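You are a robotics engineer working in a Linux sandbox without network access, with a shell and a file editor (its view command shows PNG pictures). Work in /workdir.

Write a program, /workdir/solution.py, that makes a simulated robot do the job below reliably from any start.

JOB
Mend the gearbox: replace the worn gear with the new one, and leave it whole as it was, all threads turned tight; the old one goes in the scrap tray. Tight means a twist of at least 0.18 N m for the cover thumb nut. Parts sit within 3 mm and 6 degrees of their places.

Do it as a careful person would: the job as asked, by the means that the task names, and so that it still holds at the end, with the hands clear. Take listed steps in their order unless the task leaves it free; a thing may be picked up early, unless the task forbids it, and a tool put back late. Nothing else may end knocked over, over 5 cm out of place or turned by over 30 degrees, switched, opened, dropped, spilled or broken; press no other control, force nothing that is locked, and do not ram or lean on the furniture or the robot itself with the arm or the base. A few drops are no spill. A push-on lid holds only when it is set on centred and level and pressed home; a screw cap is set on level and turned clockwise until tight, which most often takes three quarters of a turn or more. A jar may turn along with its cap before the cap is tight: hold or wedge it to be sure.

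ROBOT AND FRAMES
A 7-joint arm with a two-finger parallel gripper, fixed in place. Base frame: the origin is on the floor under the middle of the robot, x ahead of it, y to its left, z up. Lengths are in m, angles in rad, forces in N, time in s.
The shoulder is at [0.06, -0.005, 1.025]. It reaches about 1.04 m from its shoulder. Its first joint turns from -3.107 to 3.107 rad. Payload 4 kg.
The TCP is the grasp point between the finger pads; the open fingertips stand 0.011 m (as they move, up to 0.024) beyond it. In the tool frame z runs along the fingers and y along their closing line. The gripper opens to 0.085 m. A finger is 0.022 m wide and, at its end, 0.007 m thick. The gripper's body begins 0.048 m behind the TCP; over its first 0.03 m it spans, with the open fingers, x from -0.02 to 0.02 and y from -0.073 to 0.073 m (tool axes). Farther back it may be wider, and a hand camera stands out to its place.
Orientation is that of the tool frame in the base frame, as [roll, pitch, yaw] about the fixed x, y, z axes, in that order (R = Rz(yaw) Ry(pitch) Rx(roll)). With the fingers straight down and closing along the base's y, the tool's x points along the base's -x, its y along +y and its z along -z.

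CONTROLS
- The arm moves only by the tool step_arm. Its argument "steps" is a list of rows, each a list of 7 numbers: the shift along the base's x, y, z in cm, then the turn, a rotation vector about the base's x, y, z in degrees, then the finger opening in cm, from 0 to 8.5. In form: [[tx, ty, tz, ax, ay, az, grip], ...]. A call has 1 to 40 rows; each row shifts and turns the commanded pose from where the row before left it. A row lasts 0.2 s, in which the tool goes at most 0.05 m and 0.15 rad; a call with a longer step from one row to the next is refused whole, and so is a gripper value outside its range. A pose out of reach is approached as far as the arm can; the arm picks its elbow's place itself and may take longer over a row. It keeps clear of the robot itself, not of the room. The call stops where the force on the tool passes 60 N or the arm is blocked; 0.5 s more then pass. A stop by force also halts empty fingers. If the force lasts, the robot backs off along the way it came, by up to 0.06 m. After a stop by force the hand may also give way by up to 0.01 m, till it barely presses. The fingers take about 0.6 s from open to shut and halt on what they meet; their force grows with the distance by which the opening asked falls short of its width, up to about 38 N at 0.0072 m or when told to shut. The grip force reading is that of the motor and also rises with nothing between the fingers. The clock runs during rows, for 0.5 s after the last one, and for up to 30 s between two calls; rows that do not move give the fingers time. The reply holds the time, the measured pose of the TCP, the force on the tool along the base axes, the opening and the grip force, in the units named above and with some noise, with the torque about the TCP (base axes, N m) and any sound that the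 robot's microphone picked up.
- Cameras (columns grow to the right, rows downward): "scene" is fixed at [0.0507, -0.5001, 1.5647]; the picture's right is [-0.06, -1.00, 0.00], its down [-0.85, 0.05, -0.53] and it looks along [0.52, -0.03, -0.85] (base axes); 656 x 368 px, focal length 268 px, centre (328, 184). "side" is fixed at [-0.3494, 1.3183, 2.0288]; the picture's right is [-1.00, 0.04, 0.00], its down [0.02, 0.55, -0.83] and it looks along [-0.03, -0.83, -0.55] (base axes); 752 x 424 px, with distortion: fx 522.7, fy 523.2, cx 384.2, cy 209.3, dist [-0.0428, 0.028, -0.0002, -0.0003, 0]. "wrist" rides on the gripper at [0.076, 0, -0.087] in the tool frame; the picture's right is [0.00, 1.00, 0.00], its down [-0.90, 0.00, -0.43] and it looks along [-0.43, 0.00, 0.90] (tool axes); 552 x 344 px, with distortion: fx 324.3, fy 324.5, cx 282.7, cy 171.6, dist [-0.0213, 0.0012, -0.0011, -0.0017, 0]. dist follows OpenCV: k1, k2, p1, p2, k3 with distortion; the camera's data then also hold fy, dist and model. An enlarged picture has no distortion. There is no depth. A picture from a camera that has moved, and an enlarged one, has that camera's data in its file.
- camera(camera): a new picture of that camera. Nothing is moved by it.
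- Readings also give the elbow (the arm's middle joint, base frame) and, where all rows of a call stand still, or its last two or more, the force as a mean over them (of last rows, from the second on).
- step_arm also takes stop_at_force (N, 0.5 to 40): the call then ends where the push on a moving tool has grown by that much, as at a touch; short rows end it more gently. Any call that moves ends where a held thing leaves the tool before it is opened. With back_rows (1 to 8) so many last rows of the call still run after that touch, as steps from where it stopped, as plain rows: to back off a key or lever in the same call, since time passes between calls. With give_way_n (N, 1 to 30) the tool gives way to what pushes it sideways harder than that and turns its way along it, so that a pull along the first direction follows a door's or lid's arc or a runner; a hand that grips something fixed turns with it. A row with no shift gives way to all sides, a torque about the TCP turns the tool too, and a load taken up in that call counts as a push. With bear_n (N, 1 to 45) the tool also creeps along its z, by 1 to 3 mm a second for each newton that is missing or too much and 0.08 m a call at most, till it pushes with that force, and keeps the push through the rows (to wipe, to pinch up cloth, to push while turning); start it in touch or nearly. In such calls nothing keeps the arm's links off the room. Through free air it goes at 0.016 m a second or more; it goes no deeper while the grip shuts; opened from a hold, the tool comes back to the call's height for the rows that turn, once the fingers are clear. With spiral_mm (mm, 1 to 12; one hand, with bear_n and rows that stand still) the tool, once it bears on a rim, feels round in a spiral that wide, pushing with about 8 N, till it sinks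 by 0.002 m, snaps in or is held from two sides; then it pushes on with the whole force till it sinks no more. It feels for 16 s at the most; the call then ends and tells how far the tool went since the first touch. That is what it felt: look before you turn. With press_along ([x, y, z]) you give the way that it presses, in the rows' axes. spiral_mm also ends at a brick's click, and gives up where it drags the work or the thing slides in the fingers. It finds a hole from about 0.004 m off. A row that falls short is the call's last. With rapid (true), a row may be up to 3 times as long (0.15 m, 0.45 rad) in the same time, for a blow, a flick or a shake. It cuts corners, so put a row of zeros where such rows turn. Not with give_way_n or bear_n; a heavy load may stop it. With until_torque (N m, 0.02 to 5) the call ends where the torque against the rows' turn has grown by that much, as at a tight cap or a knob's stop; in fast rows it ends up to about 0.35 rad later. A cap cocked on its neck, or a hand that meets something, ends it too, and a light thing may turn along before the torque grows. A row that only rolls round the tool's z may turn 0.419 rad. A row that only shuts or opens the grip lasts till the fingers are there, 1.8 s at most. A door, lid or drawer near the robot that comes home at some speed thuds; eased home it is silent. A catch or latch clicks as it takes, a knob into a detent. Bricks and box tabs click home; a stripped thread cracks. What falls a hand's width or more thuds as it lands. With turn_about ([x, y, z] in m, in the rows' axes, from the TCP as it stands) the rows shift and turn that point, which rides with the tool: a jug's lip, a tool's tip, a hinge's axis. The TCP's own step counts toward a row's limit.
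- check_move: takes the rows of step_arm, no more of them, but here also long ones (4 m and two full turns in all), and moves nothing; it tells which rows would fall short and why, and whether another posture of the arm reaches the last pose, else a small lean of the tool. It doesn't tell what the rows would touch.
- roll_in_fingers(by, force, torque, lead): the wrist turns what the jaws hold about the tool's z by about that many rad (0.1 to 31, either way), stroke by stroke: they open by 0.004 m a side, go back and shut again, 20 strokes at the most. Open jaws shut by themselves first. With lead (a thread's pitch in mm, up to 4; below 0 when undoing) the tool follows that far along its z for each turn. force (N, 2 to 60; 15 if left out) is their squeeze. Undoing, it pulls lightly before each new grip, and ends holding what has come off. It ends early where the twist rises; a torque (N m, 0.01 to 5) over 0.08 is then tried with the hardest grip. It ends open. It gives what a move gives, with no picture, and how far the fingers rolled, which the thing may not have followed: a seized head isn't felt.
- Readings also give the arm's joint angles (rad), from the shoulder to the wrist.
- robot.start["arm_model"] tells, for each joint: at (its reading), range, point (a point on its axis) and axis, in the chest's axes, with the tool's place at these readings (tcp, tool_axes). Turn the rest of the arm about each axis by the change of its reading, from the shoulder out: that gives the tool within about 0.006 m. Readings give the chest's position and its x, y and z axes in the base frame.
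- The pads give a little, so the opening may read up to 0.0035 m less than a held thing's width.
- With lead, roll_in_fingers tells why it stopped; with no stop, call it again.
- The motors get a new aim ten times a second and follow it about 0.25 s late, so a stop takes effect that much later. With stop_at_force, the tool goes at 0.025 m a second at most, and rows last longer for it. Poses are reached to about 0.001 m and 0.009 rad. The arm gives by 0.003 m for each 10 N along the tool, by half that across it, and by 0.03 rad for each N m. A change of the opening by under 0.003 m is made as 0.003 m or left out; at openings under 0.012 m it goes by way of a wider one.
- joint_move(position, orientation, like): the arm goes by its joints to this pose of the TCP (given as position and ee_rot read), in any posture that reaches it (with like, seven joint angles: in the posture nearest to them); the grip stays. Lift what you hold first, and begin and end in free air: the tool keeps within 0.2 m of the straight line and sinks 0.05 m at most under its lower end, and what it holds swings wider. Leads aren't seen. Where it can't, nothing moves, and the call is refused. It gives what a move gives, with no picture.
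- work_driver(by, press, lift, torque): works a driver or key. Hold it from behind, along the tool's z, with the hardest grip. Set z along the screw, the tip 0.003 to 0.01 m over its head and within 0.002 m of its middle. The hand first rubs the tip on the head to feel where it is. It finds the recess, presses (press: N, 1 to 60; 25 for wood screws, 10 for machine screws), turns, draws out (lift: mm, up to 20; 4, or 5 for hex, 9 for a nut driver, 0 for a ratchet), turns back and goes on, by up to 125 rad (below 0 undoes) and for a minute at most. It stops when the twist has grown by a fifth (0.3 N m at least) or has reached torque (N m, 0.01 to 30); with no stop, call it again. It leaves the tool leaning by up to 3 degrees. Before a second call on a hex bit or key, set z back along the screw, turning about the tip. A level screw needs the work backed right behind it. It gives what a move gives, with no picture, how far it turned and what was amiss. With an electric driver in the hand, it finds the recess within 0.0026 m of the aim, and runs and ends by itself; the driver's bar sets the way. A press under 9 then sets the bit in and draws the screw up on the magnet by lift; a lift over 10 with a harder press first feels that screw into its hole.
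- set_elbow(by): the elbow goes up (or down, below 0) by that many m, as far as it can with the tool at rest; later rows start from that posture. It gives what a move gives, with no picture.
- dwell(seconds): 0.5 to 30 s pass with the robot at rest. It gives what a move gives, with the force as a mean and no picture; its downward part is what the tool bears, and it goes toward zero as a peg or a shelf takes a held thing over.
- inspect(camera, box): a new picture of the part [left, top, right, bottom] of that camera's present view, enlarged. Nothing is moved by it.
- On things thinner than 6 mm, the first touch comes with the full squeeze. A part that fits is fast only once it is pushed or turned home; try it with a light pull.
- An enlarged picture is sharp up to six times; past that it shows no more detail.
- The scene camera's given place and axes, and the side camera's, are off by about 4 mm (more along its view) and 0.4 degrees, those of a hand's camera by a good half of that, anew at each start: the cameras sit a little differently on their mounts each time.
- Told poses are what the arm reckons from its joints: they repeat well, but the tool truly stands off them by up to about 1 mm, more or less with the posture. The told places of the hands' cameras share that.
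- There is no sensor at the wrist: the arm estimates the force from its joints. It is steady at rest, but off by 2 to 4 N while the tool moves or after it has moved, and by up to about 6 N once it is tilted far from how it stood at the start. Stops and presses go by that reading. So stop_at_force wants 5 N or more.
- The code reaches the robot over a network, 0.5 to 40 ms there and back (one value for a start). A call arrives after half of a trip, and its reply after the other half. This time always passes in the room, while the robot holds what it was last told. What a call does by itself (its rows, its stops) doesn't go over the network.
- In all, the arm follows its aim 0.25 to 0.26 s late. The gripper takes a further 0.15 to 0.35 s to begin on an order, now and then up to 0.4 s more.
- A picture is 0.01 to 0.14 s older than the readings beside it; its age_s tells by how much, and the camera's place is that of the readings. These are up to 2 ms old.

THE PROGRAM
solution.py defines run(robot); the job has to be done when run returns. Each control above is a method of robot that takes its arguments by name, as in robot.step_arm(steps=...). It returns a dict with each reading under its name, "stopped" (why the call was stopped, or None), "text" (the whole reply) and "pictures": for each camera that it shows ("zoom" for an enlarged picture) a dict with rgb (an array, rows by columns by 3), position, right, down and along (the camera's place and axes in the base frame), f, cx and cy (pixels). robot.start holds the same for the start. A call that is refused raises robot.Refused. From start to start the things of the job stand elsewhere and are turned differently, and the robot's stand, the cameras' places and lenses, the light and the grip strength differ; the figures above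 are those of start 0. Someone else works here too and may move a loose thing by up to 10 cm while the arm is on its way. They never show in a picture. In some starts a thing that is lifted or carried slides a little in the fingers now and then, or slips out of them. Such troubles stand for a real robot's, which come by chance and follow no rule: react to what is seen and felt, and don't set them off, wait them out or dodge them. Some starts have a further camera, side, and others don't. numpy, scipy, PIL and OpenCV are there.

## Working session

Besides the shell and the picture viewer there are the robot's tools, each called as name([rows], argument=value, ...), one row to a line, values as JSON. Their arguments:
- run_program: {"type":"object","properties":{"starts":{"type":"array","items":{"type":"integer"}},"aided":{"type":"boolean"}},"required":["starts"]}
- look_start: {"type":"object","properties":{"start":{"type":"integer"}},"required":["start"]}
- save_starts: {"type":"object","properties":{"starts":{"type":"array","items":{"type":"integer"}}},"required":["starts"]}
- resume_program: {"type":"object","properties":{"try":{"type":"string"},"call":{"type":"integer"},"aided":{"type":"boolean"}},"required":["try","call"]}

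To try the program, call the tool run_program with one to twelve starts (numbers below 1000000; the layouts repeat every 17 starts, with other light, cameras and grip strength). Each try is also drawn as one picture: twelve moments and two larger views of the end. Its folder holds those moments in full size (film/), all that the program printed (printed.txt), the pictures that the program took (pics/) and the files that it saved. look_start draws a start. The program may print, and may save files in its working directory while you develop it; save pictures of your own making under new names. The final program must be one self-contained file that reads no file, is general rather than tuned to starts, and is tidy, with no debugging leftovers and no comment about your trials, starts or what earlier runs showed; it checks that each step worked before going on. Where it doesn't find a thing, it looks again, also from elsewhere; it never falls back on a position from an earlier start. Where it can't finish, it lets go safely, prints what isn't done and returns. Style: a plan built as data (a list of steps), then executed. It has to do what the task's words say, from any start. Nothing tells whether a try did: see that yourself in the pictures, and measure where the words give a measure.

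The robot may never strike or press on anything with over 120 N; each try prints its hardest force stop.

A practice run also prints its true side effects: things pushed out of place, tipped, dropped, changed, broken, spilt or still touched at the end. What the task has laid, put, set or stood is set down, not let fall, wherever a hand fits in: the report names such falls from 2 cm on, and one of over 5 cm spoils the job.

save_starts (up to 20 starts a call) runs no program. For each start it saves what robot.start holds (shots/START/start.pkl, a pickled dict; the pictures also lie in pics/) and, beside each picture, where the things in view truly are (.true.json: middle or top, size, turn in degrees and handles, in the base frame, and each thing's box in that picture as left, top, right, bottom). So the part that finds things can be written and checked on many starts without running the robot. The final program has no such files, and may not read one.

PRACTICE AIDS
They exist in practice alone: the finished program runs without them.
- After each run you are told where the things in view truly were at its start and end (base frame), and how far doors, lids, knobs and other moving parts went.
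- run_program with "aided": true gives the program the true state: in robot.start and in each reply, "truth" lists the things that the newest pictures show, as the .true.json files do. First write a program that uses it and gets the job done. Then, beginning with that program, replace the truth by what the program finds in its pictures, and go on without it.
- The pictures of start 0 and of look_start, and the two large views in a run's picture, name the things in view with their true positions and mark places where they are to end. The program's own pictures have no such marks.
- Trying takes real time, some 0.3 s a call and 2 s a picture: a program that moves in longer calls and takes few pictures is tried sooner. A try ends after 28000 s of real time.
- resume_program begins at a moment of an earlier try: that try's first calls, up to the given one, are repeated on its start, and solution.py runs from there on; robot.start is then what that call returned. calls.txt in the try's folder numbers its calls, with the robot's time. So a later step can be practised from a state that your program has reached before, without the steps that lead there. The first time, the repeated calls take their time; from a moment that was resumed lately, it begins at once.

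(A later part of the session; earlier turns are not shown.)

```bash
cd /workdir; cat src/a_head.py src/b_solids.py src/c_things.py
```

```text
"""Mend the churn gearbox: strip it, swap the worn gear for the new one and build it up again.

Every part is found by fitting its shape to the edges in the hand camera's pictures.
Lengths are in mm and angles in degrees, except where the robot is called.
"""
import math
from contextlib import suppress
from dataclasses import dataclass, replace
from functools import cached_property, lru_cache
from operator import itemgetter

import cv2
import numpy as np
from scipy.spatial import ConvexHull
from scipy.spatial.transform import Rotation


class Trouble(Exception):
    """A step did not work out."""


first, second = itemgetter(0), itemgetter(1)


# ---------------------------------------------------------------- poses (4 x 4 matrices)

UP = np.array([0.0, 0.0, 1.0])
inv = np.linalg.inv


def pose(at=(0, 0, 0), turn=(0, 0, 0)):
    """A pose from a position and a rotation vector."""
    T = np.eye(4)
    T[:3, :3] = cv2.Rodrigues(np.radians(np.array(turn, float)))[0]
    T[:3, 3] = at
    return T


def shift(x=0.0, y=0.0, z=0.0):
    return pose((x, y, z))


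def spin(angle):
    return pose(turn=(0, 0, angle))


def upright(at, yaw):
    return pose(at, (0, 0, yaw))


def apply(T, points):
    return np.asarray(points, float) @ T[:3, :3].T + T[:3, 3]


def about(point, turn):
    """The motion that turns space about a point."""
    return pose(point, turn) @ pose(-np.asarray(point, float))


def turn_of(T):
    return Rotation.from_matrix(T[:3, :3]).as_rotvec(degrees=True)


def bearing(vector):
    return math.degrees(math.atan2(vector[1], vector[0]))


def heading(angle):
    return np.array([math.cos(math.radians(angle)), math.sin(math.radians(angle)), 0.0])


def yaw_of(T):
    return bearing(T[:3, 0])


def tilt_of(T):
    return math.degrees(math.acos(np.clip(T[2, 2], -1, 1)))


def wrap(angle, period=360.0):
    return (angle + period / 2) % period - period / 2


def norm(vector):
    return float(np.linalg.norm(vector))


def grid(*axes):
    """Every combination of the given values, one per row."""
    return np.stack(np.meshgrid(*axes, indexing='ij'), -1).reshape(-1, len(axes))


# ---------------------------------------------------------------- shapes (lists of solids)

class Solid:
    """A convex piece of a thing. Its outline and its rims (closed lines) show as edges."""

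    def __init__(self, corners, rims=(), outline=True, clear=False):
        hull = ConvexHull(corners)
        self.corners = hull.points[hull.vertices]
        self.planes = np.unique(hull.equations.round(4), axis=0)
        self.middle = self.corners.mean(0)
        self.radius = np.linalg.norm(self.corners - self.middle, axis=1).max()
        self.rims = [np.asarray(rim, float) for rim in rims]
        self.outline, self.clear = outline, clear

    @cached_property
    def skin(self):
        """Points spread over the surface."""
        step = 2.5 if self.radius < 60 else 5.0
        points = grid(*(np.linspace(low, high, math.ceil((high - low) / step) + 1)
                        for low, high in zip(self.corners.min(0), self.corners.max(0))))
        heights = points @ self.planes[:, :3].T + self.planes[:, 3]
        height, face = heights.max(1), self.planes[heights.argmax(1), :3]
        return (points - height[:, None] * face)[np.abs(height) <= step / 2]

    def hides(self, points, eye, margin):
        """Which points the solid, grown by the margin, hides from the eye."""
        rays = eye - points
        hidden = (np.linalg.norm(np.cross(rays, self.middle - points), axis=1)
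                  < (self.radius + 2) * np.linalg.norm(rays, axis=1))
        outside = points[hidden] @ self.planes[:, :3].T + self.planes[:, 3] - margin
        closing = rays[hidden] @ self.planes[:, :3].T
        with np.errstate(divide='ignore', invalid='ignore'):
            crossing = -outside / closing
        enter = np.where(closing < 0, crossing, 0).max(1)
        leave = np.where(closing >= 0, crossing, 1).min(1)
        hidden[hidden] = np.maximum(enter, 0) < np.minimum(leave, 1)
        return hidden


def ring(radius, z, at=(0, 0)):
    angle = np.linspace(0, 2 * np.pi, 96 if radius > 40 else 32, endpoint=False)
    return np.c_[at[0] + radius * np.cos(angle), at[1] + radius * np.sin(angle), np.full_like(angle, z)]


def square(half, z):
    return [(-half, -half, z), (half, -half, z), (half, half, z), (-half, half, z)]


def lathe(profile, rims=(), at=(0, 0), **options):
    """A round solid from (radius, height) pairs."""
    return Solid(np.vstack([ring(r, z, at) for r, z in profile]), [ring(r, z, at) for r, z in rims], **options)


def rod(radius, foot, top, at):
    return lathe([(radius, foot), (radius, top - 1), (radius - 1, top)], at=at)


def block(low, high, rounding=0.0, rims=(), **options):
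    """A box with rounded edges."""
    corners = grid(*zip(np.add(low, rounding), np.subtract(high, rounding)))
    if rounding:
        ball = grid(*[(-1.0, 0.0, 1.0)] * 3)
        ball = ball[ball.any(1)]
        corners = (corners[:, None] + rounding * ball / np.linalg.norm(ball, axis=1, keepdims=True)).reshape(-1, 3)
    return Solid(corners, rims, **options)


def wheel(teeth, foot, top, phase=0.0):
    """A toothed wheel of module 2.5."""
    flank = [(2.25, 0.09), (0.05, 0.21), (-3.15, 0.25)]
    tooth = [(r, -share) for r, share in flank[::-1]] + flank
    rim = np.array([(1.25 * teeth + r) * heading(phase + (k + share) * 360 / teeth)
                    for k in range(teeth) for r, share in tooth])
    return Solid(np.vstack([rim + foot * UP, rim + top * UP]), [rim + foot * UP, rim + top * UP], outline=False)


def corners_of(shape):
    return np.vstack([solid.corners for solid in shape])


# ---------------------------------------------------------------- the things of the job

@dataclass(frozen=True)
class Hold:
    """Where the fingers can take a part. They shut along its y axis, or along that axis turned."""
    centre: tuple
    width: float
    turn: tuple = (0, 0, 0)


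@dataclass(eq=False)
class Thing:
    """A thing with its shape (z up, standing on z = 0) and what is known of its whereabouts."""
    name: str
    shape: list
    colour: tuple
    period: float = 0.0            # the turn about z after which it looks the same; 0 if it is round
    holds: tuple = ()              # the first is the usual one, the others help to stand it up
    rests: tuple = ()              # the turns in which it may lie once it has fallen over
    seat: tuple = (0, 0, 0)        # its place in the churn's frame
    mouth: float = 0.0             # the height over its seat at which the close fit begins
    tip: float = 0.0               # the height over its seat at which it is clear of its pin
    slop: float = 1.5              # how far it can lean on its pin
    settle: float = 0.0            # from how far a tilt it surely drops back upright
    bite: float = 0.0              # the last of its way down, which takes turning or pressing
    thread: float = None           # for a nut, how far it is screwed on
    pose: np.ndarray = None

    @property
    def round(self):
        return self.period < 360

    @property
    def steady_rests(self):
        return [UPRIGHT] + [rest for rest in self.rests if rest != ON_SIDE or not self.period]

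    @cached_property
    def corners(self):
        return corners_of(self.shape)

    @cached_property
    def skin(self):
        return np.vstack([solid.skin for solid in self.shape])

    @cached_property
    def middle(self):
        return (self.corners.min(0) + self.corners.max(0)) / 2

    @cached_property
    def radius(self):
        return np.linalg.norm(self.corners - self.middle, axis=1).max()

    def turns(self, rest):
        """The turns in which it may be found in a rest."""
        yaws = np.arange(0, 360, min(15, 400 / self.radius))
        phases = np.arange(3) * self.period / 3 if self.period < 90 and rest != ON_SIDE else np.zeros(1)
        if rest in (UPRIGHT, ON_HEAD):
            yaws = yaws[yaws < self.period] if self.period >= 90 else [0]
        return [spin(yaw) @ pose(turn=rest) @ spin(phase) for yaw in yaws for phase in np.unique(phases)]

    def resting(self, turn, spot):
        """Its pose when it is so turned and rests with its middle over the spot."""
        turned = apply(turn, self.corners)
        return pose(np.subtract(spot, [*apply(turn, self.middle)[:2], turned[:, 2].min()])) @ turn


GEAR_PIN, GREEN_PIN, PINION_PIN = (0, 0), (50.2, 0), (30, 34.85)
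STUDS = (-62.2, -11.9), (34, -54)
LID_HEIGHT, LID_RADIUS, COVER_HEIGHT = 111, 90, 153
TRAY_FLOOR = 4
THREAD, PITCH = 1760, 1.0                   # how far a nut turns from loose to tight; its advance per turn
UPRIGHT, ON_SIDE, ON_HEAD = (0, 0, 0), (0, 90, 0), (0, 180, 0)
ENDS = (90, 0, 0)                           # the turn of a hold by top and bottom
SAGS = pose(turn=(0, -3, 0)), pose(turn=(0, -7.5, 0))       # how the crank hangs with the cap on, and with it off


def make_things():
    """The things of the job by their short names."""
    churn = [lathe([(LID_RADIUS, LID_HEIGHT - 4), (LID_RADIUS, LID_HEIGHT - 0.3)]),
             lathe([(86, 0), (86, LID_HEIGHT - 4)], outline=False), rod(4.7, LID_HEIGHT, 148, (-5.5, 50.1))]
    for at in STUDS:
        churn += [rod(6.1, LID_HEIGHT, 148, at), rod(3, 148, 158.2, at)]
    for at in GEAR_PIN, GREEN_PIN, PINION_PIN:
        churn += [lathe([(6.1, LID_HEIGHT), (6.1, 114)], at=at), rod(2.9, 114, 139, at)]

    tray = [block((-62, -62, 0), (62, 62, TRAY_FLOOR), outline=False)]
    tray += [Solid(apply(spin(side), grid((62, 65), (-61, 61), (0, 16)))) for side in (0, 90, 180, 270)]

    gear = Thing('new gear', [wheel(28, 0, 8), lathe([(10.05, 8), (10.05, 24)], [(10.05, 24), (3.7, 24)])],
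                 (235, 225, 205), 360 / 28, (Hold((0, 0, 17), 20), Hold((0, 0, 4), 73)),
                 (ON_SIDE, (0, 150, 0), ON_HEAD), (*GEAR_PIN, 114), 25, 25, settle=45)
    nut = Thing('left thumb nut', [lathe([(7.6, 0), (7.6, 4.8)], [(7.6, 0), (3.8, 0)]),
                                   lathe([(13.6, 4.8), (13.6, 15.9)], [(13.6, 4.8), (13.6, 15.9), (4.2, 15.9)])],
                (150, 100, 20), 0, (Hold((0, 0, 12.5), 26), Hold((0, 0, 8), 26), Hold((0, 0, 8), 16, ENDS)),
                (ON_SIDE, ON_HEAD), (*STUDS[0], COVER_HEIGHT), 5, 5, settle=20, bite=5, thread=THREAD)
    holes = [ring(4.3, 5, STUDS[0]), ring(4.3, 5, STUDS[1]), ring(9.2, 5, PINION_PIN)]
    return {
        'churn': Thing('churn', churn, (105, 150, 185), 360),
        'spares tray': Thing('spares tray', tray, (40, 55, 110), 90),
        'scrap tray': Thing('scrap tray', tray, (40, 40, 40), 90),
        'new gear': gear,
        'worn gear': replace(gear, name='worn gear', colour=(200, 170, 85)),
        'green gear': Thing(
            'green gear',
            [wheel(12, 0, 9, 15), wheel(20, 9, 17, 13.2), lathe([(9.05, 17), (9.05, 31)], [(9.05, 31), (3.7, 31)])],
            (45, 115, 60), 18, (Hold((0, 0, 25.5), 18), Hold((0, 0, 13), 53)),
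            (ON_SIDE, (0, 142, 0), ON_HEAD), (*GREEN_PIN, 114), 25, 25, settle=45),
        'pinion': Thing(
            'pinion',
            [lathe([(8, 0), (8, 9)]), wheel(12, 9, 17, 15), lathe([(8, 17), (8, 50.6), (7, 51.6)], [(8, 50.6)]),
             block((-3.9, -3.9, 51.6), (3.9, 3.9, 69), 0.6, [square(3.7, 69)])],
            (150, 90, 20), 90, (Hold((0, 0, 41), 16), Hold((0, 0, 32), 16)), ((0, 102, 0),),
            (*PINION_PIN, 114), 25, 25),
        'cover': Thing(
            'cover',
            [block((-73.7, -63.7, 0), (79.4, 55.5, 5), rims=holes, clear=True),
             block((-34.2, -20.2, 5), (8.2, -6, 23.1), 2.7)],
            (105, 155, 200), 360, (Hold((-5, -13.1, 14.5), 14),), (), (0, 0, 148), 10, 36),
        'left nut': nut,
        'front nut': replace(nut, name='front thumb nut', seat=(*STUDS[1], COVER_HEIGHT)),
        'collar': Thing(
            'collar', [lathe([(15.05, 0), (15.05, 12.1)], [(15.05, 0), (15.05, 12.1), (8.2, 12.1)])],
            (235, 130, 35), 0, (Hold((0, 0, 8), 30), Hold((0, 0, 6), 12, ENDS)), (ON_SIDE,),
            (*PINION_PIN, COVER_HEIGHT), 12.5, 30, settle=35),
        'crank': Thing(
            'crank',
            [block((-10.6, -10.6, 0), (10.6, 10.6, 10.8), 2.7, [square(4.3, 10.8)]),
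             block((-76, -6.8, 0.4), (-10.6, 6.8, 10), 1.5),
             lathe([(6.6, 11.6), (9.9, 14.9), (11.1, 19.4), (11.1, 34.4), (9.9, 38.9), (6.6, 42.2), (2.1, 43.4)],
                   at=(-65.8, 0))],
            (150, 30, 30), 360,
            (Hold((0, 0, 7.5), 22), Hold((-65.8, 0, 28), 22, (0, 0, 90)), Hold((-33, 0, 5.2), 10, ENDS)),
            ((90, 0, 0), (-90, 0, 0)), (*PINION_PIN, 165.6), 18, 18, 6, settle=12),
        'cap': Thing(
            'cap', [lathe([(10.4, 0), (10.45, 14.3), (8.5, 16.6)], [(8.5, 16.6), (10.45, 14.3), (10.45, 8), (6.5, 0)])],
            (35, 35, 40), 0, (Hold((0, 0, 9), 21), Hold((0, 0, 5), 21), Hold((0, 0, 8.3), 16.5, ENDS)),
            (ON_SIDE, ON_HEAD), (*PINION_PIN, 176.5), 7, 24, 3, settle=25, bite=2),
    }


# ---------------------------------------------------------------- the hand, in the tool frame

def fingertip(opening):
    """How far the fingertips stand beyond the TCP."""
    return math.sqrt(57.15 ** 2 - (opening / 2 - 5.8) ** 2) - 33.1


@lru_cache(None)
def hand_boxes(opening):
    """The low and high corners of the pads, fingers and knuckles, then of the body, wrist and camera."""
    half, tip = opening / 2, fingertip(opening)
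    finger = np.array([[(-11, half, tip - 38), (11, half + 7.5, tip)],
                       [(-9, half + 7, tip - 38), (9, half + 14, tip - 10)],
                       [(-19, half + 6, tip - 72), (19, half + 32, tip - 34)]])
    return np.vstack([finger, np.sort(finger * (1, -1, 1), axis=1),
                      [[(-20, -58 - 0.36 * half, -78), (20, 58 + 0.36 * half, -48)],
                       [(-47, -47, -350), (47, 47, -78)], [(0, -48, -140), (118, 48, -70)]]])


@lru_cache(None)
def fingers(opening):
    return [block(low, high) for low, high in hand_boxes(opening)[:6]]


def pad_faces(opening):
    """The grey sides of the finger pads, which the hand camera always has in view."""
    face = np.array([(11.5, 1.57, -3.55), (11.5, 6.7, -3.55), (11.5, 6.7, -37.5), (11.5, 1.57, -37.5)])
    face += (0, opening / 2, fingertip(opening))
    return [Solid(np.vstack([side, side * (-1, 1, 1)]), [side], outline=False) for side in (face, face * (1, -1, 1))]
```

```bash
cd /workdir; cat src/d_vision.py src/e_arm.py
```

```text
# ---------------------------------------------------------------- fitting shapes to pictures

EDGE_CONTRAST = 0.04
DIRECTIONS = 8


def tone_of(rgb):
    return np.log(np.asarray(rgb, np.float32) + 25)


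def hue_of(tone):
    """Red and blue against green, which shade and shine change but little."""
    return tone[..., ::2] - tone[..., 1:2]


def edge_strength(slope):
    return slope ** 2 / (slope ** 2 + EDGE_CONTRAST ** 2)


def camera_of(picture):
    T = pose(1000 * np.asarray(picture['position']))
    T[:3, :3] = Rotation.from_matrix(np.transpose([picture['right'], picture['down'], picture['along']])).as_matrix()
    return T


class View:
    """A picture without distortion, with its camera's pose and the (shape, pose) bodies of the hand in it."""

    def __init__(self, picture, camera, hand=(), longest_f=np.inf):
        self.camera, self.hand, self.f = camera, hand, min(float(picture['f']), longest_f)
        shrink = self.f / picture['f']
        rgb = cv2.resize(picture['rgb'].astype(np.float32), None, fx=shrink, fy=shrink, interpolation=cv2.INTER_AREA)
        self.centre = shrink * np.array([picture['cx'], picture['cy']]) - 0.5
        self.size = np.array(rgb.shape[1::-1])
        self.rgb = cv2.GaussianBlur(rgb, (0, 0), 0.9)
        self.tone = tone_of(self.rgb)
        self.ridge_maps = {}

    def pixels(self, points):
        """Where points of the camera's own frame show."""
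        return self.centre + self.f * points[..., :2] / np.maximum(points[..., 2:], 1.0)

    def project(self, points):
        return self.pixels(apply(inv(self.camera), points))

    def rays(self, pixels):
        return np.c_[(pixels - self.centre) / self.f, np.ones(len(pixels))] @ self.camera[:3, :3].T

    def normals(self, points, directions):
        along = self.project(points + 0.1 * directions) - self.project(points)
        return along[:, ::-1] * (1, -1) / (np.linalg.norm(along, axis=1, keepdims=True) + 1e-9)

    def scale(self, point):
        """Pixels per mm at a point."""
        return self.f / max(norm(point - self.camera[:3, 3]), 50)

    def shows(self, pixels, border=3):
        return ((pixels >= border) & (pixels < self.size - 1 - border)).all(-1)

    def colours(self, pixels):
        pixels = np.asarray(pixels, np.float32)
        return cv2.remap(self.rgb, pixels[..., 0], pixels[..., 1], cv2.INTER_LINEAR, borderMode=cv2.BORDER_REPLICATE)

    def tones(self, pixels):
        return tone_of(self.colours(pixels))

    def hidden(self, points, bodies, margin=0.8):
        """Which points lie behind the hand or behind one of the (shape, pose) bodies."""
        hidden = np.zeros(len(points), bool)
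        for shape, place in [*self.hand, *bodies]:
            back = inv(place)
            local, eye = apply(back, points), apply(back, self.camera[:3, 3])
            for solid in shape:
                if not solid.clear:
                    hidden |= solid.hides(local, eye, margin)
        return hidden

    def ridges(self, tolerance):
        """For each direction of the normal, a map of how strong an edge lies within so many pixels."""
        if tolerance not in self.ridge_maps:
            dx, dy = (cv2.Sobel(self.tone, cv2.CV_32F, *order, scale=1 / 8) for order in ((1, 0), (0, 1)))
            xx, xy, yy = (dx * dx).sum(2), (dx * dy).sum(2), (dy * dy).sum(2)
            slope, angle = np.sqrt(xx + yy), 0.5 * np.arctan2(2 * xy, xx - yy)
            v, u = np.indices(slope.shape, np.float32)
            beside = [cv2.remap(slope, u + side * np.cos(angle), v + side * np.sin(angle), cv2.INTER_LINEAR)
                      for side in (-1, 1)]
            strength = edge_strength(slope) * (slope >= np.maximum(*beside))
            disc = cv2.getStructuringElement(cv2.MORPH_ELLIPSE, (2 * tolerance + 1,) * 2)
            maps = np.array([cv2.GaussianBlur(cv2.dilate(strength * np.cos(angle - k * np.pi / DIRECTIONS) ** 8, disc),
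                                              (0, 0), 0.6 * tolerance) for k in range(DIRECTIONS)])
            maps -= 0.4 * np.roll(maps, DIRECTIONS // 2, 0)
            maps[:, [0, -1]] = maps[:, :, [0, -1]] = 0
            self.ridge_maps[tolerance] = maps
        return self.ridge_maps[tolerance]


def trace(line, step):
    """Evenly spaced points along a closed line, with its direction at each."""
    sides = np.roll(line, -1, 0) - line
    lengths = np.linalg.norm(sides, axis=1)
    ends = np.cumsum(lengths)
    along = np.arange(step / 2, ends[-1], step)
    k = np.searchsorted(ends, along)
    directions = sides[k] / lengths[k, None]
    return line[k] + directions * (along - ends[k] + lengths[k])[:, None], directions


def edges(view, shape, place, others=(), spacing=4.0, hand=True):
    """The points on a shape's edges that a view should show, with the edges' directions, in the shape's frame."""
    seen = inv(view.camera) @ place
    lines = [rim for solid in shape for rim in solid.rims]
    for solid in shape:
        if solid.outline:
            flat = view.pixels(apply(seen, solid.corners)).astype(np.float32)
            lines.append(solid.corners[cv2.convexHull(flat, returnPoints=False)[:, 0]])
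    step = spacing / view.scale(apply(place, shape[0].middle))
    points, directions = (np.vstack(column) for column in zip(*(trace(line, step) for line in lines)))
    keep, eye = view.shows(view.pixels(apply(seen, points))), inv(seen)[:3, 3]
    for solid in shape:
        if not solid.clear:
            keep[keep] = ~solid.hides(points[keep], eye, -0.1)
    if hand:
        keep[keep] = ~view.hidden(apply(place, points[keep]), others)
    return points[keep], directions[keep]


def support(view, points, directions, shifts, step):
    """How well the picture bears out edge points when they are moved by each of the shifts, which lie a step apart."""
    if not len(points):
        return np.zeros(len(shifts))
    maps = view.ridges(max(1, round(0.45 * step * view.scale(points.mean(0)))))
    normals = view.normals(points, directions)
    layer = np.round(np.arctan2(normals[:, 1], normals[:, 0]) * DIRECTIONS / np.pi).astype(int) % DIRECTIONS
    moved = apply(inv(view.camera), points) + (shifts @ view.camera[:3, :3])[:, None]
    pixels = np.clip(view.pixels(moved) + 0.5, 0, view.size - 1).astype(int)
    return maps[layer, pixels[..., 1], pixels[..., 0]].mean(1)


def nearest_edges(view, pixels, normals, reach):
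    """For each pixel the distance along its normal to the likeliest edge, and that edge's strength (0 to 1)."""
    offsets = np.arange(-math.ceil(2 * reach) - 2, math.ceil(2 * reach) + 2.1, 0.5)
    line = pixels[:, None] + offsets[:, None] * normals[:, None]
    aside = 1.2 * (normals[:, ::-1] * (1, -1))[:, None]
    colours = sum(view.colours(line + side * aside) for side in (-1, 0, 1)) / 3
    slope = np.linalg.norm((colours[:, 2:] - colours[:, :-2]) / (colours.mean(1, keepdims=True) + 25), axis=2)
    before, here, after = slope[:, :-2], slope[:, 1:-1], slope[:, 2:]
    offsets = offsets[2:-2] + 0.25 * np.clip((after - before) / (2 * here - before - after + 1e-9), -1, 1)
    strength = edge_strength(here) * ((here >= before) & (here > after))
    best = (strength * np.exp(-0.5 * (offsets / reach) ** 2)).argmax(1)
    rows = np.arange(len(pixels))
    return offsets[rows, best], strength[rows, best]


def refine(sightings, start, spread, reaches=(4, 3, 2, 1.5, 1.5, 1.5)):
    """Adjust the numbers x, from a start, until the shapes lie on the edges.

    sightings(x) lists (view, shape, pose, bodies in the way); spread tells how far from zero each number
    is expected. Gives x and the match: the share of the shapes' edges that the pictures bear out.
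    """
    x, spread = np.array(start, float), np.array(spread, float)
    match, samples = 0.0, []

    def pixels(x):
        return [view.project(apply(place, points)) for (view, _, place, _), (points, _) in zip(sightings(x), samples)]

    for turn, reach in enumerate(reaches):
        if turn % 3 == 0:
            samples = [edges(*sighting) for sighting in sightings(x)]
        if sum(len(points) for points, _ in samples) < 12:
            return x, 0.0
        now, found = pixels(x), []
        for (view, _, place, _), (points, directions), seen in zip(sightings(x), samples, now):
            if len(points):
                normals = view.normals(apply(place, points), directions @ place[:3, :3].T)
                found.append((normals, *nearest_edges(view, seen, normals, reach)))
        normals, gap, strength = (np.concatenate(column) for column in zip(*found))
        slopes = np.stack([((np.vstack(pixels(x + 0.01 * unit)) - np.vstack(now)) * normals).sum(1) / 0.01
                           for unit in np.eye(len(x))], 1)
        change = np.zeros(len(x))
        for _ in range(4):
            weight = 0.2 * strength / (1 + ((gap - slopes @ change) / (0.6 * reach)) ** 2) ** 2
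            change = np.linalg.solve(slopes.T @ (slopes * weight[:, None]) + np.diag(spread ** -2),
                                     slopes.T @ (weight * gap) - x / spread ** 2)
        x = x + change
        match = float(np.mean(strength * np.exp(-0.5 * ((gap - slopes @ change) / 1.2) ** 2)))
    return x, match


def fit(views, bodies, frame, scope, spread, others=(), step=1.0):
    """The small motion after which (shape, pose) bodies best fit the views, and the match.

    Scope (how far to search) and spread (how far off to expect them) each hold three shifts and three
    turns along the axes of the frame.
    """
    def motion(x):
        return frame @ pose(x[:3], x[3:]) @ inv(frame)

    def sightings(x):
        moved = [(shape, motion(x) @ place) for shape, place in bodies]
        return [(view, *body, [*others, *moved[:k], *moved[k + 1:]]) for view in views for k, body in enumerate(moved)]

    local = np.vstack([apply(inv(frame) @ place, corners_of(shape)) for shape, place in bodies])
    levers = [np.linalg.norm(np.delete(local, axis, 1), axis=1).max() for axis in range(3)]
    steps = np.array([step] * 3 + [math.degrees(1.3 * step / lever) for lever in levers])
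    axes = [size * np.arange(-round(far / size), round(far / size) + 1) for far, size in zip(scope, steps)]
    shifts, turns = grid(*axes[:3]), grid(*axes[3:])
    scores = np.zeros((len(turns), len(shifts)))
    for view, shape, place, in_the_way in sightings(np.zeros(6)):
        points, along = edges(view, shape, place, in_the_way)
        some = slice(None, None, 1 + len(points) // 120)
        for row, turn in zip(scores, turns):
            turned = motion([0, 0, 0, *turn]) @ place
            row += len(points) * support(view, apply(turned, points[some]), along[some] @ turned[:3, :3].T,
                                         shifts @ frame[:3, :3].T, step)
    trials = np.c_[np.tile(shifts, (len(turns), 1)), np.repeat(turns, len(shifts), 0)]
    scores, top, starts = scores.ravel(), abs(scores.max()), []
    while len(starts) < 3 and (not starts or scores.max() > 0.85 * top):
        starts.append(trials[scores.argmax()])
        scores[(np.abs(trials - starts[-1]) < 1.5 * steps).all(1)] = -np.inf
    if all(abs(start / steps).max() > 0.5 for start in starts):
        starts.append(np.zeros(6))
    x, match = max((refine(sightings, start, spread) for start in starts),
                   key=lambda result: result[1] - 0.01 * min(norm(result[0] / spread) ** 2, 6))
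    return motion(x), match


def sweep(view, thing, turns, spot, scope, step):
    """The likeliest pose of a thing that rests, in one of the turns, within scope of a spot."""
    across = step * np.arange(-round(scope / step), round(scope / step) + 1)
    shifts, found = grid(across, across, [0.0]), []
    spacing = max(3.0, 0.1 * thing.radius * view.scale(spot))
    for turn in turns:
        place = thing.resting(turn, spot)
        points, along = edges(view, thing.shape, place, spacing=spacing, hand=False)
        scores = support(view, apply(place, points), along @ place[:3, :3].T, shifts, step)
        found.append((scores.max(), pose(shifts[scores.argmax()]) @ place))
    return max(found, key=first)[1]


def colour_match(tones, colour):
    """How near (0 to 1) tones come to a colour."""
    own = tone_of(colour)
    return np.exp(-0.5 * ((np.linalg.norm(hue_of(tones) - hue_of(own), axis=-1) / 0.3) ** 2
                          + ((tones - own).mean(-1) / 0.8) ** 2))


def likeness(view, thing, place):
    """How near (0 to 1) the colour that shows at a pose comes to the thing's own."""
    points = apply(place, [0.6 * corner + 0.4 * solid.middle for solid in thing.shape
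                           for corner in solid.corners[::1 + len(solid.corners) // 24]])
    pixels = view.project(points)[view.shows(view.project(points))]
    return float(np.percentile(colour_match(view.tones(pixels[None]), thing.colour), 65)) if len(pixels) else 0.0


def promise(view, thing, known, size):
    """For each pixel, how likely it is to show a thing of that size: by its colour and by unexplained edges all round."""
    unexplained = np.ones(view.size[::-1], np.float32)
    for body in known:
        for pixel in view.project(apply(body[1], edges(view, *body, [b for b in known if b is not body], 3)[0])):
            cv2.circle(unexplained, pixel.round().astype(int).tolist(), 2, 0, -1)
    for shape, place in view.hand:
        for solid in shape:
            outline = cv2.convexHull(view.project(apply(place, solid.corners)).astype(np.int32))
            cv2.fillConvexPoly(unexplained, outline, 0)
            cv2.polylines(unexplained, [outline], True, 0, 9)
    busy = np.array([cv2.GaussianBlur(ridge.clip(0) * unexplained, (0, 0), 0.3 * size) for ridge in view.ridges(1)])
    all_round = np.minimum(busy, np.roll(busy, DIRECTIONS // 2, 0)).mean(0)
    colour = cv2.GaussianBlur(colour_match(view.tone, thing.colour) * unexplained, (0, 0), 0.15 * size)
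    return np.sqrt(all_round) * (0.15 + colour)


def blue_discs(view):
    """Where the churn's blue lid may lie: for each large blue patch, the middle of a level disc of the lid's size."""
    hue = hue_of(view.tone)
    found = []
    for blueness in 0.3, 0.15, 0.0:
        mask = ((hue[..., 1] - hue[..., 0] > blueness) & (hue[..., 0] < blueness / -4)).astype(np.uint8)
        mask = cv2.morphologyEx(mask, cv2.MORPH_CLOSE, np.ones((5, 5), np.uint8))
        patches = cv2.findContours(mask, cv2.RETR_EXTERNAL, cv2.CHAIN_APPROX_SIMPLE)[0]
        for patch in sorted(patches, key=cv2.contourArea)[-4:]:
            rays = view.rays(patch[:, 0].astype(float))
            if cv2.contourArea(patch) > 300 and rays[:, 2].max() < -0.2:
                (x, y), radius = cv2.minEnclosingCircle((1000 * rays[:, :2] / -rays[:, 2:]).astype(np.float32))
                found.append(view.camera[:3, 3] + np.array([x, y, -1000]) * LID_RADIUS / radius)
    return found


# ---------------------------------------------------------------- the arm

FLIP = np.diag([-1.0, 1.0, -1.0, 1.0])      # between the tool's frame and an upright one
UPPER_ARM, FOREARM, HAND = 420.8, 314.3, 309.5
REACH = 722                                 # of the wrist, with the elbow still bent
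TWIST = 135                                 # how far the last joint is turned from its middle
PIVOT = 18                                  # from the TCP to what the fingers hold
GIVE = 0.3                                  # mm that the arm gives for each N along the tool
ROW_TIME, ROW_TURN, ROW_ROLL = 0.2, 7.6, 22.6


def lean_of(tool):
    """The rotation vector by which a tool leans from straight down."""
    axis = np.cross(UP, -tool[:3, 2])
    return axis / max(norm(axis), 1e-9) * tilt_of(tool @ FLIP)


def angle_between(a, b):
    return np.degrees(np.arctan2(np.linalg.norm(np.cross(a, b), axis=-1), (a * b).sum(-1)))


class Arm:
    """Gathers rows with to(), circle() and jaws(), and sends them with go()."""

    def __init__(self, robot):
        self.robot, self.rows, self.grip = robot, [], 85.0
        joints = 1000 * np.array(robot.start['arm_model']['point'])
        self.shoulder = 1000 * np.array(robot.start['chest position']) + (*joints[0, :2], joints[1, 2])
        self.note(robot.start)
        self.halt()

    def note(self, reply):
        self.tool = pose(1000 * np.array(reply['position']))
        self.tool[:3, :3] = Rotation.from_euler('xyz', reply['ee_rot']).as_matrix()
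        self.opening, self.force = 1000 * reply['opening'], np.array(reply['contact_force'])
        self.last_joint, self.heard = math.degrees(reply['joint angles'][-1]), str(reply.get('heard'))

    def halt(self):
        """Let further rows start from where the tool is."""
        self.rows, self.aim = [], self.tool
        self.twist = self.last_joint + wrap(self.posture(self.tool)[0] - self.last_joint)

    def posture(self, tools):
        """For tool poses: the twist of the last joint, the wrist's bend and its distance from the shoulder."""
        along = tools[..., :3, 2]
        wrist = tools[..., :3, 3] - HAND * along - self.shoulder
        span, level = np.linalg.norm(wrist, axis=-1), np.linalg.norm(wrist[..., :2], axis=-1)
        rise = (np.arctan2(wrist[..., 2], level)
                - np.arccos(np.clip((FOREARM ** 2 + span ** 2 - UPPER_ARM ** 2) / (2 * FOREARM * span), -1, 1)))
        forearm = wrist * (1, 1, 0) * (np.cos(rise) / level)[..., None] + np.sin(rise)[..., None] * UP
        hinge = np.cross(along, forearm)
        twist = np.arctan2(-(hinge * tools[..., :3, 0]).sum(-1), (hinge * tools[..., :3, 1]).sum(-1))
        return np.degrees(twist), angle_between(forearm, along), span

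    def shortfall(self, tools):
        """By how many degrees tool poses would have to lean towards the shoulder to be in reach."""
        inward = self.shoulder - tools[..., :3, 3] - PIVOT * tools[..., :3, 2]
        far, length = np.linalg.norm(inward, axis=-1), HAND + PIVOT
        allowed = np.degrees(np.arccos(np.clip((far ** 2 + length ** 2 - REACH ** 2) / (2 * far * length), -1, 1)))
        return np.maximum(angle_between(-tools[..., :3, 2], inward) - allowed, 0)

    def within_reach(self, tool):
        pivot = apply(tool, PIVOT * UP)
        axis = np.cross(self.shoulder - pivot, tool[:3, 2])
        return about(pivot, axis / norm(axis) * self.shortfall(tool)) @ tool

    def facing(self, point, twist=0.0, lean=0.0):
        """The tool at a point with its camera on the far side, then twisted, and leant to point outward."""
        return upright(point, bearing(point - self.shoulder) + 180) @ pose(turn=(0, lean, 0)) @ spin(twist) @ FLIP

    def add_row(self, tool):
        move, turn = np.round(tool[:3, 3] - self.aim[:3, 3], 1), np.round(turn_of(tool @ inv(self.aim)), 1)
        self.aim = pose(move) @ about(self.aim[:3, 3], turn) @ self.aim
        self.twist += wrap(self.posture(self.aim)[0] - self.twist)
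        self.rows.append([*(move / 10).tolist(), *turn.tolist(), round(self.grip / 10, 2)])

    def to(self, target, speed=200.0):
        """Add a straight way to a pose. The hand turns the way round that its last joint allows."""
        ends = self.aim, target
        points, leans = [T[:3, 3] for T in ends], [lean_of(T) for T in ends]
        yaws = [yaw_of(pose(turn=-lean) @ T @ FLIP) for T, lean in zip(ends, leans)]
        needed = (self.posture(target)[0] - self.twist
                  + wrap(bearing(points[1] - self.shoulder) - bearing(points[0] - self.shoulder)))
        swing = needed + wrap(yaws[1] - yaws[0] - needed)
        count = math.ceil(max(norm(points[1] - points[0]) / (ROW_TIME * speed),
                              math.hypot(swing, norm(leans[1] - leans[0])) / ROW_TURN, 1))
        for share in np.arange(1, count + 1) / count:
            self.add_row(self.within_reach(
                pose(points[0] + share * (points[1] - points[0]), leans[0] + share * (leans[1] - leans[0]))
                @ spin(yaws[0] + share * swing) @ FLIP))
        return self

    def rise(self, height, speed=200.0):
        return self.to(shift(z=height) @ self.aim, speed)

    def circle(self, point, angle, rise=0.0):
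        """Add a turn about the upright line through a point, counter-clockwise from above."""
        start = self.aim
        rolls_only = norm((point - start[:3, 3])[:2]) < 0.2 and norm(lean_of(start)) < 0.2
        count = max(1, math.ceil(abs(angle) / (ROW_ROLL if rolls_only else ROW_TURN)))
        for share in np.arange(1, count + 1) / count:
            self.add_row(shift(z=share * rise) @ about(point, share * angle * UP) @ start)
        return self

    def jaws(self, opening):
        self.grip = min(float(opening), 85.0)
        return self.wait(1)

    def wait(self, rows):
        self.rows += [[0.0] * 6 + [round(self.grip / 10, 2)]] * rows
        return self

    def go(self, **options):
        """Send the rows. True if a stop that the options ask for ended them."""
        rows, self.rows = self.rows, []
        for start in range(0, len(rows), 40):
            try:
                reply = self.robot.step_arm(steps=rows[start:start + 40], **options)
            except self.robot.Refused as refusal:
                self.halt()
                raise Trouble(f'the robot refused a move ({refusal})')
            self.note(reply)
            if reply['stopped']:
                self.halt()
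                if not options or 'left the tool' in reply['stopped']:
                    raise Trouble(reply['stopped'])
                return True
        if 'bear_n' in options:
            self.aim = self.tool @ shift(z=-GIVE * float(self.force @ self.tool[:3, 2]))
        return False

    def arrive(self):
        """Send the rows, which lead through free air, and see that the tool gets to their end."""
        target = self.aim
        for _ in range(3):
            self.go()
            off = inv(target) @ self.tool
            if norm(off[:3, 3]) < 2 and norm(turn_of(off)) < 1.5:
                return
            self.halt()
            self.to(target, 100)
        self.halt()
        raise Trouble('the arm fell short')

    def lower(self, target, near):
        """Come straight down to a pose, slowly from near mm over it, until the hand touches or is a little beyond.

        Gives the height over the pose at which it ended.
        """
        def height():
            return self.tool[2, 3] - target[2, 3]

        if height() > near + 2 and self.to(shift(z=near) @ target, 25).go(stop_at_force=10):
            return height()
        self.halt()
        self.to(shift(z=height() - 2) @ target, 10).to(shift(z=-4) @ target, 10).go(stop_at_force=5)
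        return height()
```

```bash
cd /workdir; cat src/f_world.py
```

```text
# ---------------------------------------------------------------- what stands where

FOUND = 0.45                                # the match from which a thing counts as seen
FINEST = 3.3                                # pixels per mm beyond which the shapes are not true
CELL, EXTENT = 5.0, 560.0                   # of the map of the table


class World:
    """The things' poses and the bare parts of the table, as the cameras show them."""

    def __init__(self, robot, arm):
        self.robot, self.arm = robot, arm
        self.things = make_things()
        self.churn, self.pinion, self.crank = (self.things[name] for name in ('churn', 'pinion', 'crank'))
        self.held, self.in_hand = None, None
        self.lenses = robot.start['pictures']
        self.mount = inv(arm.tool) @ camera_of(self.lenses['wrist'])
        self.crank_turn = 0.0
        self.map_middle, self.top, self.bare, self.blocked = None, None, None, None
        self.kept_for = {}
        self.churn.pose = np.eye(4)
        for part in self.things.values():
            if part.holds and part.name != 'new gear':
                part.pose = self.home(part)

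    # -- bookkeeping

    @property
    def table(self):
        return self.churn.pose[2, 3]

    def standing(self, *but):
        return [thing for thing in self.things.values()
                if thing.pose is not None and thing is not self.held and thing not in but]

    def bodies(self, *but):
        """The (shape, pose) of every known thing but these."""
        bodies = [(thing.shape, thing.pose) for thing in self.standing(*but)]
        if self.held and self.held not in but:
            bodies.append((self.held.shape, self.arm.tool @ self.in_hand))
        return bodies

    def home(self, part):
        return self.churn.pose @ upright(part.seat, self.crank_turn if part in (self.pinion, self.crank) else 0)

    def seat_of(self, part):
        """A part's home, but in line with the pinion if it goes on that."""
        seat = self.home(part)
        if part.seat[:2] == PINION_PIN and part is not self.pinion:
            seat[:2, 3] = apply(self.pinion.pose, (part.seat[2] + part.mouth - self.pinion.seat[2]) * UP)[:2]
        if part is self.crank:
            seat = seat @ spin(wrap(yaw_of(self.pinion.pose) - yaw_of(seat), 90))
        return seat

    def over_churn(self, point, margin=10.0):
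        point = apply(inv(self.churn.pose), point)
        return norm(point[:2]) < LID_RADIUS + margin and point[2] > LID_HEIGHT

    def on_churn(self, thing):
        return thing is self.churn or self.over_churn(apply(thing.pose, thing.middle))

    def in_tray(self, point):
        trays = [tray for tray in self.standing(self.churn) if not tray.holds]
        return any(abs(apply(inv(tray.pose), point)[:2]).max() < 62 for tray in trays)

    def on_pin(self, part):
        off = inv(self.home(part)) @ part.pose
        return norm(off[:2, 3]) < 4.5 and -5 < off[2, 3] < part.tip + 2 and tilt_of(off) < 6 + part.slop

    def seated(self, part):
        return part.pose is not None and self.on_pin(part) and part.pose[2, 3] - self.home(part)[2, 3] < 3

    def landmarks(self):
        """The churn and those parts on it that cannot shift."""
        fixed = [self.things[name] for name in ('cover', 'left nut', 'front nut')]
        return [self.churn] + [part for part in fixed if part is not self.held and self.seated(part)]

    def move_churn(self, motion):
        for thing in [thing for thing in self.standing() if self.on_churn(thing)]:
            thing.pose = motion @ thing.pose

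    def square_up(self, gear, tray):
        """Of a gear's like turns, take the one in line with its tray and nearest to the churn's."""
        yaw = yaw_of(self.churn.pose)
        if tray.pose is not None:
            yaw += wrap(yaw_of(tray.pose) - yaw, tray.period)
        gear.pose = gear.pose @ spin(gear.period * round(wrap(yaw - yaw_of(gear.pose)) / gear.period))

    # -- pictures

    def look(self, points=None, camera='wrist'):
        """A view from where the hand is, enlarged on the points if any are given."""
        whole = View(self.lenses[camera], self.arm.tool @ self.mount)
        size, corner, longest_f = whole.size, np.zeros(2), np.inf
        if points is not None:
            longest_f = whole.f * FINEST / whole.scale(points.mean(0))
            pixels = np.clip(whole.project(points), 0, whole.size)
            size = whole.size * np.clip(((np.ptp(pixels, axis=0) + 16) * 1.15 / whole.size).max(), 0.17, 1)
            corner = np.clip((pixels.min(0) + pixels.max(0) - size) / 2, 0, whole.size - size)
        reply = self.robot.inspect(camera=camera, box=[int(edge) for edge in (*corner, *(corner + size))])
        picture = reply['pictures']['zoom']
        if camera != 'wrist':
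            return View(picture, camera_of(picture))
        hand = [(fingers(round(self.arm.opening)), self.arm.tool)]
        return View(picture, whole.camera, hand, longest_f)

    def look_at(self, thing, place, margin=5.0):
        corners = apply(place, thing.corners)
        return self.look(np.vstack([corners + margin * heading(angle) for angle in (0, 120, 240)]))

    # -- following known things

    def fit_churn(self, views, scope=3.0):
        """Follow the churn where it has slid a little. True if it was seen."""
        marks = self.landmarks()
        motion, match = fit(views, [(thing.shape, thing.pose) for thing in marks], self.churn.pose,
                            (scope, scope, 0, 0, 0, 0), (scope, scope, 0.1, 0.01, 0.01, 0.5), self.bodies(*marks), 1.5)
        if match > FOUND:
            self.move_churn(motion)
        return match > FOUND

    def fit_thing(self, views, thing, guess, scope=5.0, rise=0.0, turn=12.0, tilt=0.5):
        """The pose near a guess in which a thing fits the views, and the match."""
        if abs(guess[2, 2]) > 0.95:
            turn = min(turn, (30 if thing is self.pinion else thing.period) / 2)
        frame = pose(apply(guess, thing.holds[0].centre if thing.holds else thing.middle))
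        motion, match = fit(views, [(thing.shape, guess)], frame, (scope, scope, rise, 0, 0, turn),
                            (scope, scope, max(rise, 0.5), tilt, tilt, max(turn, 0.01)), self.bodies(thing),
                            max(1.0, scope / 6, thing.radius / 50))
        return motion @ guess, match

    def fit_on_pin(self, views, part, yaw):
        """The pose in which a part on its pin fits the views, down in its seat or else caught higher up."""
        seat, found = upright(self.home(part)[:3, 3], yaw), []
        for height in np.arange(0, part.tip + 2, 4):
            for sag in SAGS if part is self.crank else [np.eye(4)]:
                place, match = self.fit_thing(views, part, shift(z=height) @ seat @ sag, scope=2, rise=bool(height),
                                              turn=18, tilt=part.slop / 3)
                found.append((match - 0.06 * bool(height), place, match))
            if max(found, key=first)[0] > 0.72:
                break
        return max(found, key=first)[1:]

    def see(self, thing, scope=8.0):
        """Look closely at a thing where it should be, and note its pose. True if it is there."""
        views = [self.look_at(thing, thing.pose, scope)]
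        if thing.holds and self.on_pin(thing):
            place, match = self.fit_on_pin(views, thing, yaw_of(thing.pose))
        else:
            place, match = self.fit_thing(views, thing, thing.pose, scope)
        if match > FOUND:
            thing.pose = place
        return match > FOUND

    def see_held(self):
        """Note how the held part sits in the fingers, which it may have slid in. True if it was seen."""
        part, tool = self.held, self.arm.tool
        views, body = [self.look_at(part, tool @ self.in_hand)], [(part.shape, tool @ self.in_hand)]
        frame = upright(apply(tool, (fingertip(self.arm.opening) - 6) * UP), bearing(tool[:3, 1]) - 90)
        roll = min(part.period / 2, 15 if part.round else 2)
        motion, match = fit(views, body, frame, (1, 0, 6, 0, 4, roll), (0.5, 0.5, 3, 0.3, 0.7, roll + 0.01))
        if match < FOUND + 0.15:
            moved, better = fit(views, body, frame, (9, 0, 9, 0, 50, roll), (3, 0.5, 9, 0.5, 50, roll + 0.01), step=1.5)
            if better > match + 0.1:
                motion, match = moved, better
        if match > FOUND:
            self.in_hand = inv(tool) @ motion @ tool @ self.in_hand
        return match > FOUND

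    def see_pinion(self):
        """Note how the pinion leans and is turned on its pin."""
        guess = upright(self.home(self.pinion)[:3, 3], yaw_of(self.pinion.pose))
        motion, match = fit([self.look_at(self.pinion, guess)], [(self.pinion.shape, guess)], guess,
                            (0, 0, 0, 2.4, 2.4, 15), (0.4, 0.4, 0.5, 2, 2, 15), self.bodies(self.pinion), 0.7)
        if match > FOUND - 0.1:
            self.pinion.pose = motion @ guess

    # -- finding things

    def find_lid(self, view):
        """Where in a view the churn stands, or None."""
        lid, found = self.churn.shape[:1], []
        for middle in blue_discs(view):
            guess = pose(middle - LID_HEIGHT * UP)
            motion, match = fit([view], [(lid, guess)], pose(middle), (12, 12, 12, 0, 0, 0),
                                (30, 30, 30, 0.01, 0.01, 0.01), step=4)
            if 300 < norm(middle - self.arm.shoulder) < 1000 and len(edges(view, lid, motion @ guess)[0]) > 20:
                found.append((match, (motion @ guess)[:3, 3]))
        match, foot = max(found, key=first, default=(0, None))
        return foot if match > 0.62 else None

    def find_churn(self, view):
        """Find the churn, with all that is on it, anywhere in a view. True if it was seen."""
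        foot = self.find_lid(view)
        if foot is None:
            return False
        if self.bare is not None:
            foot[2] = self.table
        self.move_churn(pose(foot - self.churn.pose[:3, 3]))
        marks, results = self.landmarks(), []
        rise = 3 if self.bare is None else 0.1
        for turn in range(0, 360, 20):
            turned = about(foot, turn * UP)
            motion, match = fit([view], [(thing.shape, turned @ thing.pose) for thing in marks], pose(foot),
                                (2, 2, 0, 0, 0, 10), (3, 3, rise, 0.01, 0.01, 20), step=2)
            results.append((match, motion @ turned))
        self.move_churn(max(results, key=first)[1])
        return self.fit_churn([view])

    def calibrate(self, views, pads):
        """Find how the camera truly sits on the hand, from views of the churn all round and one of the finger pads."""
        faces, tool, marks = pad_faces(self.arm.opening), self.arm.tool, self.landmarks()
        pads.hand = ()
        told = [(view, view.camera) for view in (pads, *views)]

        def mounted(x):
            for view, camera in told:
                view.camera = camera @ pose(x[:3], x[3:6])

        def slid(x):
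            return self.churn.pose @ upright(x[6:9], x[9]) @ inv(self.churn.pose)

        def sightings(x):
            mounted(x)
            return [(pads, faces, tool, ())] + [(view, thing.shape, slid(x) @ thing.pose, self.bodies(thing))
                                                for view in views for thing in marks]

        motion, _ = fit([pads], [(faces, tool)], tool, (6, 6, 6, 0, 0, 0), (3, 3, 3, 0.01, 0.01, 0.01))
        start = np.r_[(inv(pads.camera) @ inv(motion) @ pads.camera)[:3, 3], np.zeros(7)]
        mounted(start)
        self.move_churn(fit(views, [(thing.shape, thing.pose) for thing in marks], self.churn.pose,
                            (7, 7, 7, 0, 0, 0), (7, 7, 7, 0.01, 0.01, 2), self.bodies(*marks), 1.5)[0])
        x, match = refine(sightings, start, (3, 3, 3, 0.25, 0.25, 0.25, 3, 3, 3, 1))
        if match < FOUND:
            raise Trouble('the gearbox does not look as it should')
        mounted(x)
        self.mount = self.mount @ pose(x[:3], x[3:6])
        self.move_churn(slid(x))

    def find_crank(self, views):
        """Note which way the crank points."""
        guesses = [self.churn.pose @ upright(self.crank.seat, turn) @ SAGS[0] for turn in range(0, 360, 20)]
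        place, match = max((self.fit_thing(views, self.crank, guess, scope=2, turn=10, tilt=3) for guess in guesses),
                           key=second)
        if match < FOUND:
            raise Trouble('the crank is not to be seen')
        self.crank_turn = yaw_of(inv(self.churn.pose) @ place)
        self.crank.pose, self.pinion.pose = place, self.home(self.pinion)

    def floors(self, view, pixel, thing):
        """The spots, on the table or on the churn, over which a pixel may show a thing."""
        eye, ray = view.camera[:3, 3], view.rays(np.array([pixel], float))[0]
        covered = self.things['cover'] in self.landmarks()
        for height in 1, LID_HEIGHT, 122, COVER_HEIGHT if covered else 134:
            spot = eye + ray * (self.table + height + thing.middle[2] - eye[2]) / min(ray[2], -0.05)
            if height > 1:
                possible = thing.holds and self.over_churn(spot, 0)
            else:
                behind = view.hidden(spot[None], [(self.churn.shape[:2], self.churn.pose)])[0]
                possible = not behind and self.top[self.cell_of(spot)]
            if possible:
                yield spot - thing.middle[2] * UP

    def shows(self, view, thing, place):
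        """Whether a view would show most of a thing in a pose."""
        points = apply(place, thing.skin[::1 + len(thing.skin) // 100])
        points = points[points[:, 2] >= np.median(points[:, 2])]
        return np.mean(view.shows(view.project(points)) & ~view.hidden(points, self.bodies(thing), 0)) > 0.65

    def suspects(self, view, thing):
        """Spots where a view shows something that may be the thing, likeliest first."""
        size = 2 * thing.radius * view.f / (view.camera[2, 3] - self.table)
        scores, spots = promise(view, thing, self.bodies(thing), size), []
        for _ in range(40):
            pixel = cv2.minMaxLoc(scores)[3]
            cv2.circle(scores, pixel, round(0.6 * size), 0, -1)
            spots += self.floors(view, pixel, thing)
        return spots[:10 if thing.holds else 3]

    def search(self, view, thing):
        """Search a view for a thing, and look closely at what may be it. True if it was found."""
        step, spots = max(2.0, thing.radius / 18), self.suspects(view, thing)
        others = [other for other in self.standing(thing, self.churn) if bool(other.holds) == bool(thing.holds)]
        for rests in [UPRIGHT], thing.rests:
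            turns, found = [turn for rest in rests for turn in thing.turns(rest)], []
            guesses = [sweep(view, thing, turns, spot, 0.6 * thing.radius, step) for spot in spots if turns]
            if thing.holds and UPRIGHT in rests:
                guesses += [shift(z=height) @ self.home(thing) for height in (0, thing.mouth)]
            for guess in guesses:
                apart = [norm(apply(other.pose, other.middle) - apply(guess, thing.middle))
                         > 0.5 * min(other.radius, thing.radius, 20) for other in others]
                if all(apart) and self.shows(view, thing, guess):
                    place, match = self.fit_thing([view], thing, guess, scope=step, turn=4, tilt=2)
                    found.append((match * (0.6 + 0.4 * likeness(view, thing, place)), place))
            for score, place in sorted(found, key=first, reverse=True)[:2]:
                if score > 0.3 and self.identify(thing, place):
                    return True
        return False

    def identify(self, thing, place):
        """Look closely at what lies near a pose. True if it is the thing, whose pose is then noted."""
        view, found = self.look_at(thing, place, 10), []
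        spot = np.r_[apply(place, thing.middle)[:2], apply(place, thing.corners)[:, 2].min()]
        rise = 4 * self.over_churn(spot + 5 * UP)
        if not rise:
            spot[2] = self.table + TRAY_FLOOR * self.in_tray(spot) * bool(thing.holds)
        for guess in place, *(sweep(view, thing, thing.turns(rest), spot, 7, 1.4) for rest in (UPRIGHT, *thing.rests)):
            place, match = self.fit_thing([view], thing, guess, scope=2, rise=rise, turn=6, tilt=4)
            match -= 0.02 * max(abs(apply(place, thing.corners)[:, 2].min() - spot[2]) - 4 - 2 * rise, 0)
            found.append(((match - 0.3) * len(edges(view, thing.shape, place)[0]) ** 0.5, match, place))
        _, match, place = max(found, key=first)
        if thing.holds and rise and tilt_of(place) < 20 and norm((place - self.home(thing))[:2, 3]) < 12:
            pinned, nearly = self.fit_on_pin([view], thing, yaw_of(place))
            if nearly > match - 0.08:
                place, match = pinned, nearly
        twins = [likeness(view, other, place) for other in self.things.values() if other.shape is thing.shape]
        if match < FOUND + 0.05 or likeness(view, thing, place) < max(0.15, *twins) or not self.shows(view, thing, place):
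            return False
        thing.pose = levelled(thing, place)
        return True

    # -- the map of the table

    def cell_of(self, point):
        return tuple(np.round((point - self.map_middle + EXTENT)[:2].clip(0, 2 * EXTENT) / CELL).astype(int).tolist())

    def avoid(self, point, radius):
        """Take the table around a point for no longer bare."""
        cv2.circle(self.bare, self.cell_of(point)[::-1], round(radius / CELL), 0, -1)

    def map_table(self, views):
        """Note where around the churn the table is bare, and where behind it something else may stand."""
        across = np.arange(-EXTENT, EXTENT + 1, CELL)
        offsets = grid(across, across, [0.0])
        cells, square_shape = offsets + self.churn.pose[:3, 3], (len(across), len(across))
        hues, clear, covered = [], [], np.zeros(len(cells), bool)
        for view in views:
            pixels = view.project(cells)
            shown = view.shows(pixels)
            shown[shown] = ~view.hidden(cells[shown], (), 2)
            behind = shown.copy()
            behind[shown] = view.hidden(cells[shown], self.bodies(), 2)
            covered |= behind
            clear.append(shown & ~behind)
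            hues.append(hue_of(view.tones(pixels.reshape(*square_shape, 2))).reshape(-1, 2))
        hues, clear = np.array(hues), np.array(clear)
        wood = np.median(hues[clear & (np.linalg.norm(offsets, axis=1) < 170)], axis=0)
        wooden = (hues @ wood > 0.45 * wood @ wood) & (np.linalg.norm(hues - wood, axis=2) < 0.4)
        bare = ((clear & wooden).any(0) | (covered & ~clear.any(0))).reshape(square_shape).astype(np.uint8)
        self.bare = cv2.morphologyEx(cv2.morphologyEx(bare, cv2.MORPH_OPEN, None), cv2.MORPH_CLOSE, None, iterations=2)
        self.map_middle = self.churn.pose[:3, 3]
        far = offsets @ heading(bearing(self.map_middle - self.arm.shoulder)) > LID_RADIUS + 20
        self.blocked = far.reshape(square_shape) & (self.bare == 0)
        self.top = cv2.fillConvexPoly(np.zeros_like(bare), cv2.convexHull(cv2.findNonZero(self.bare)), 1) & ~self.blocked


def levelled(thing, place):
    """A pose, stood upright if it nearly is."""
    if tilt_of(place) > 4:
        return place
    return about(apply(place, thing.middle), -lean_of(place @ FLIP)) @ place
```

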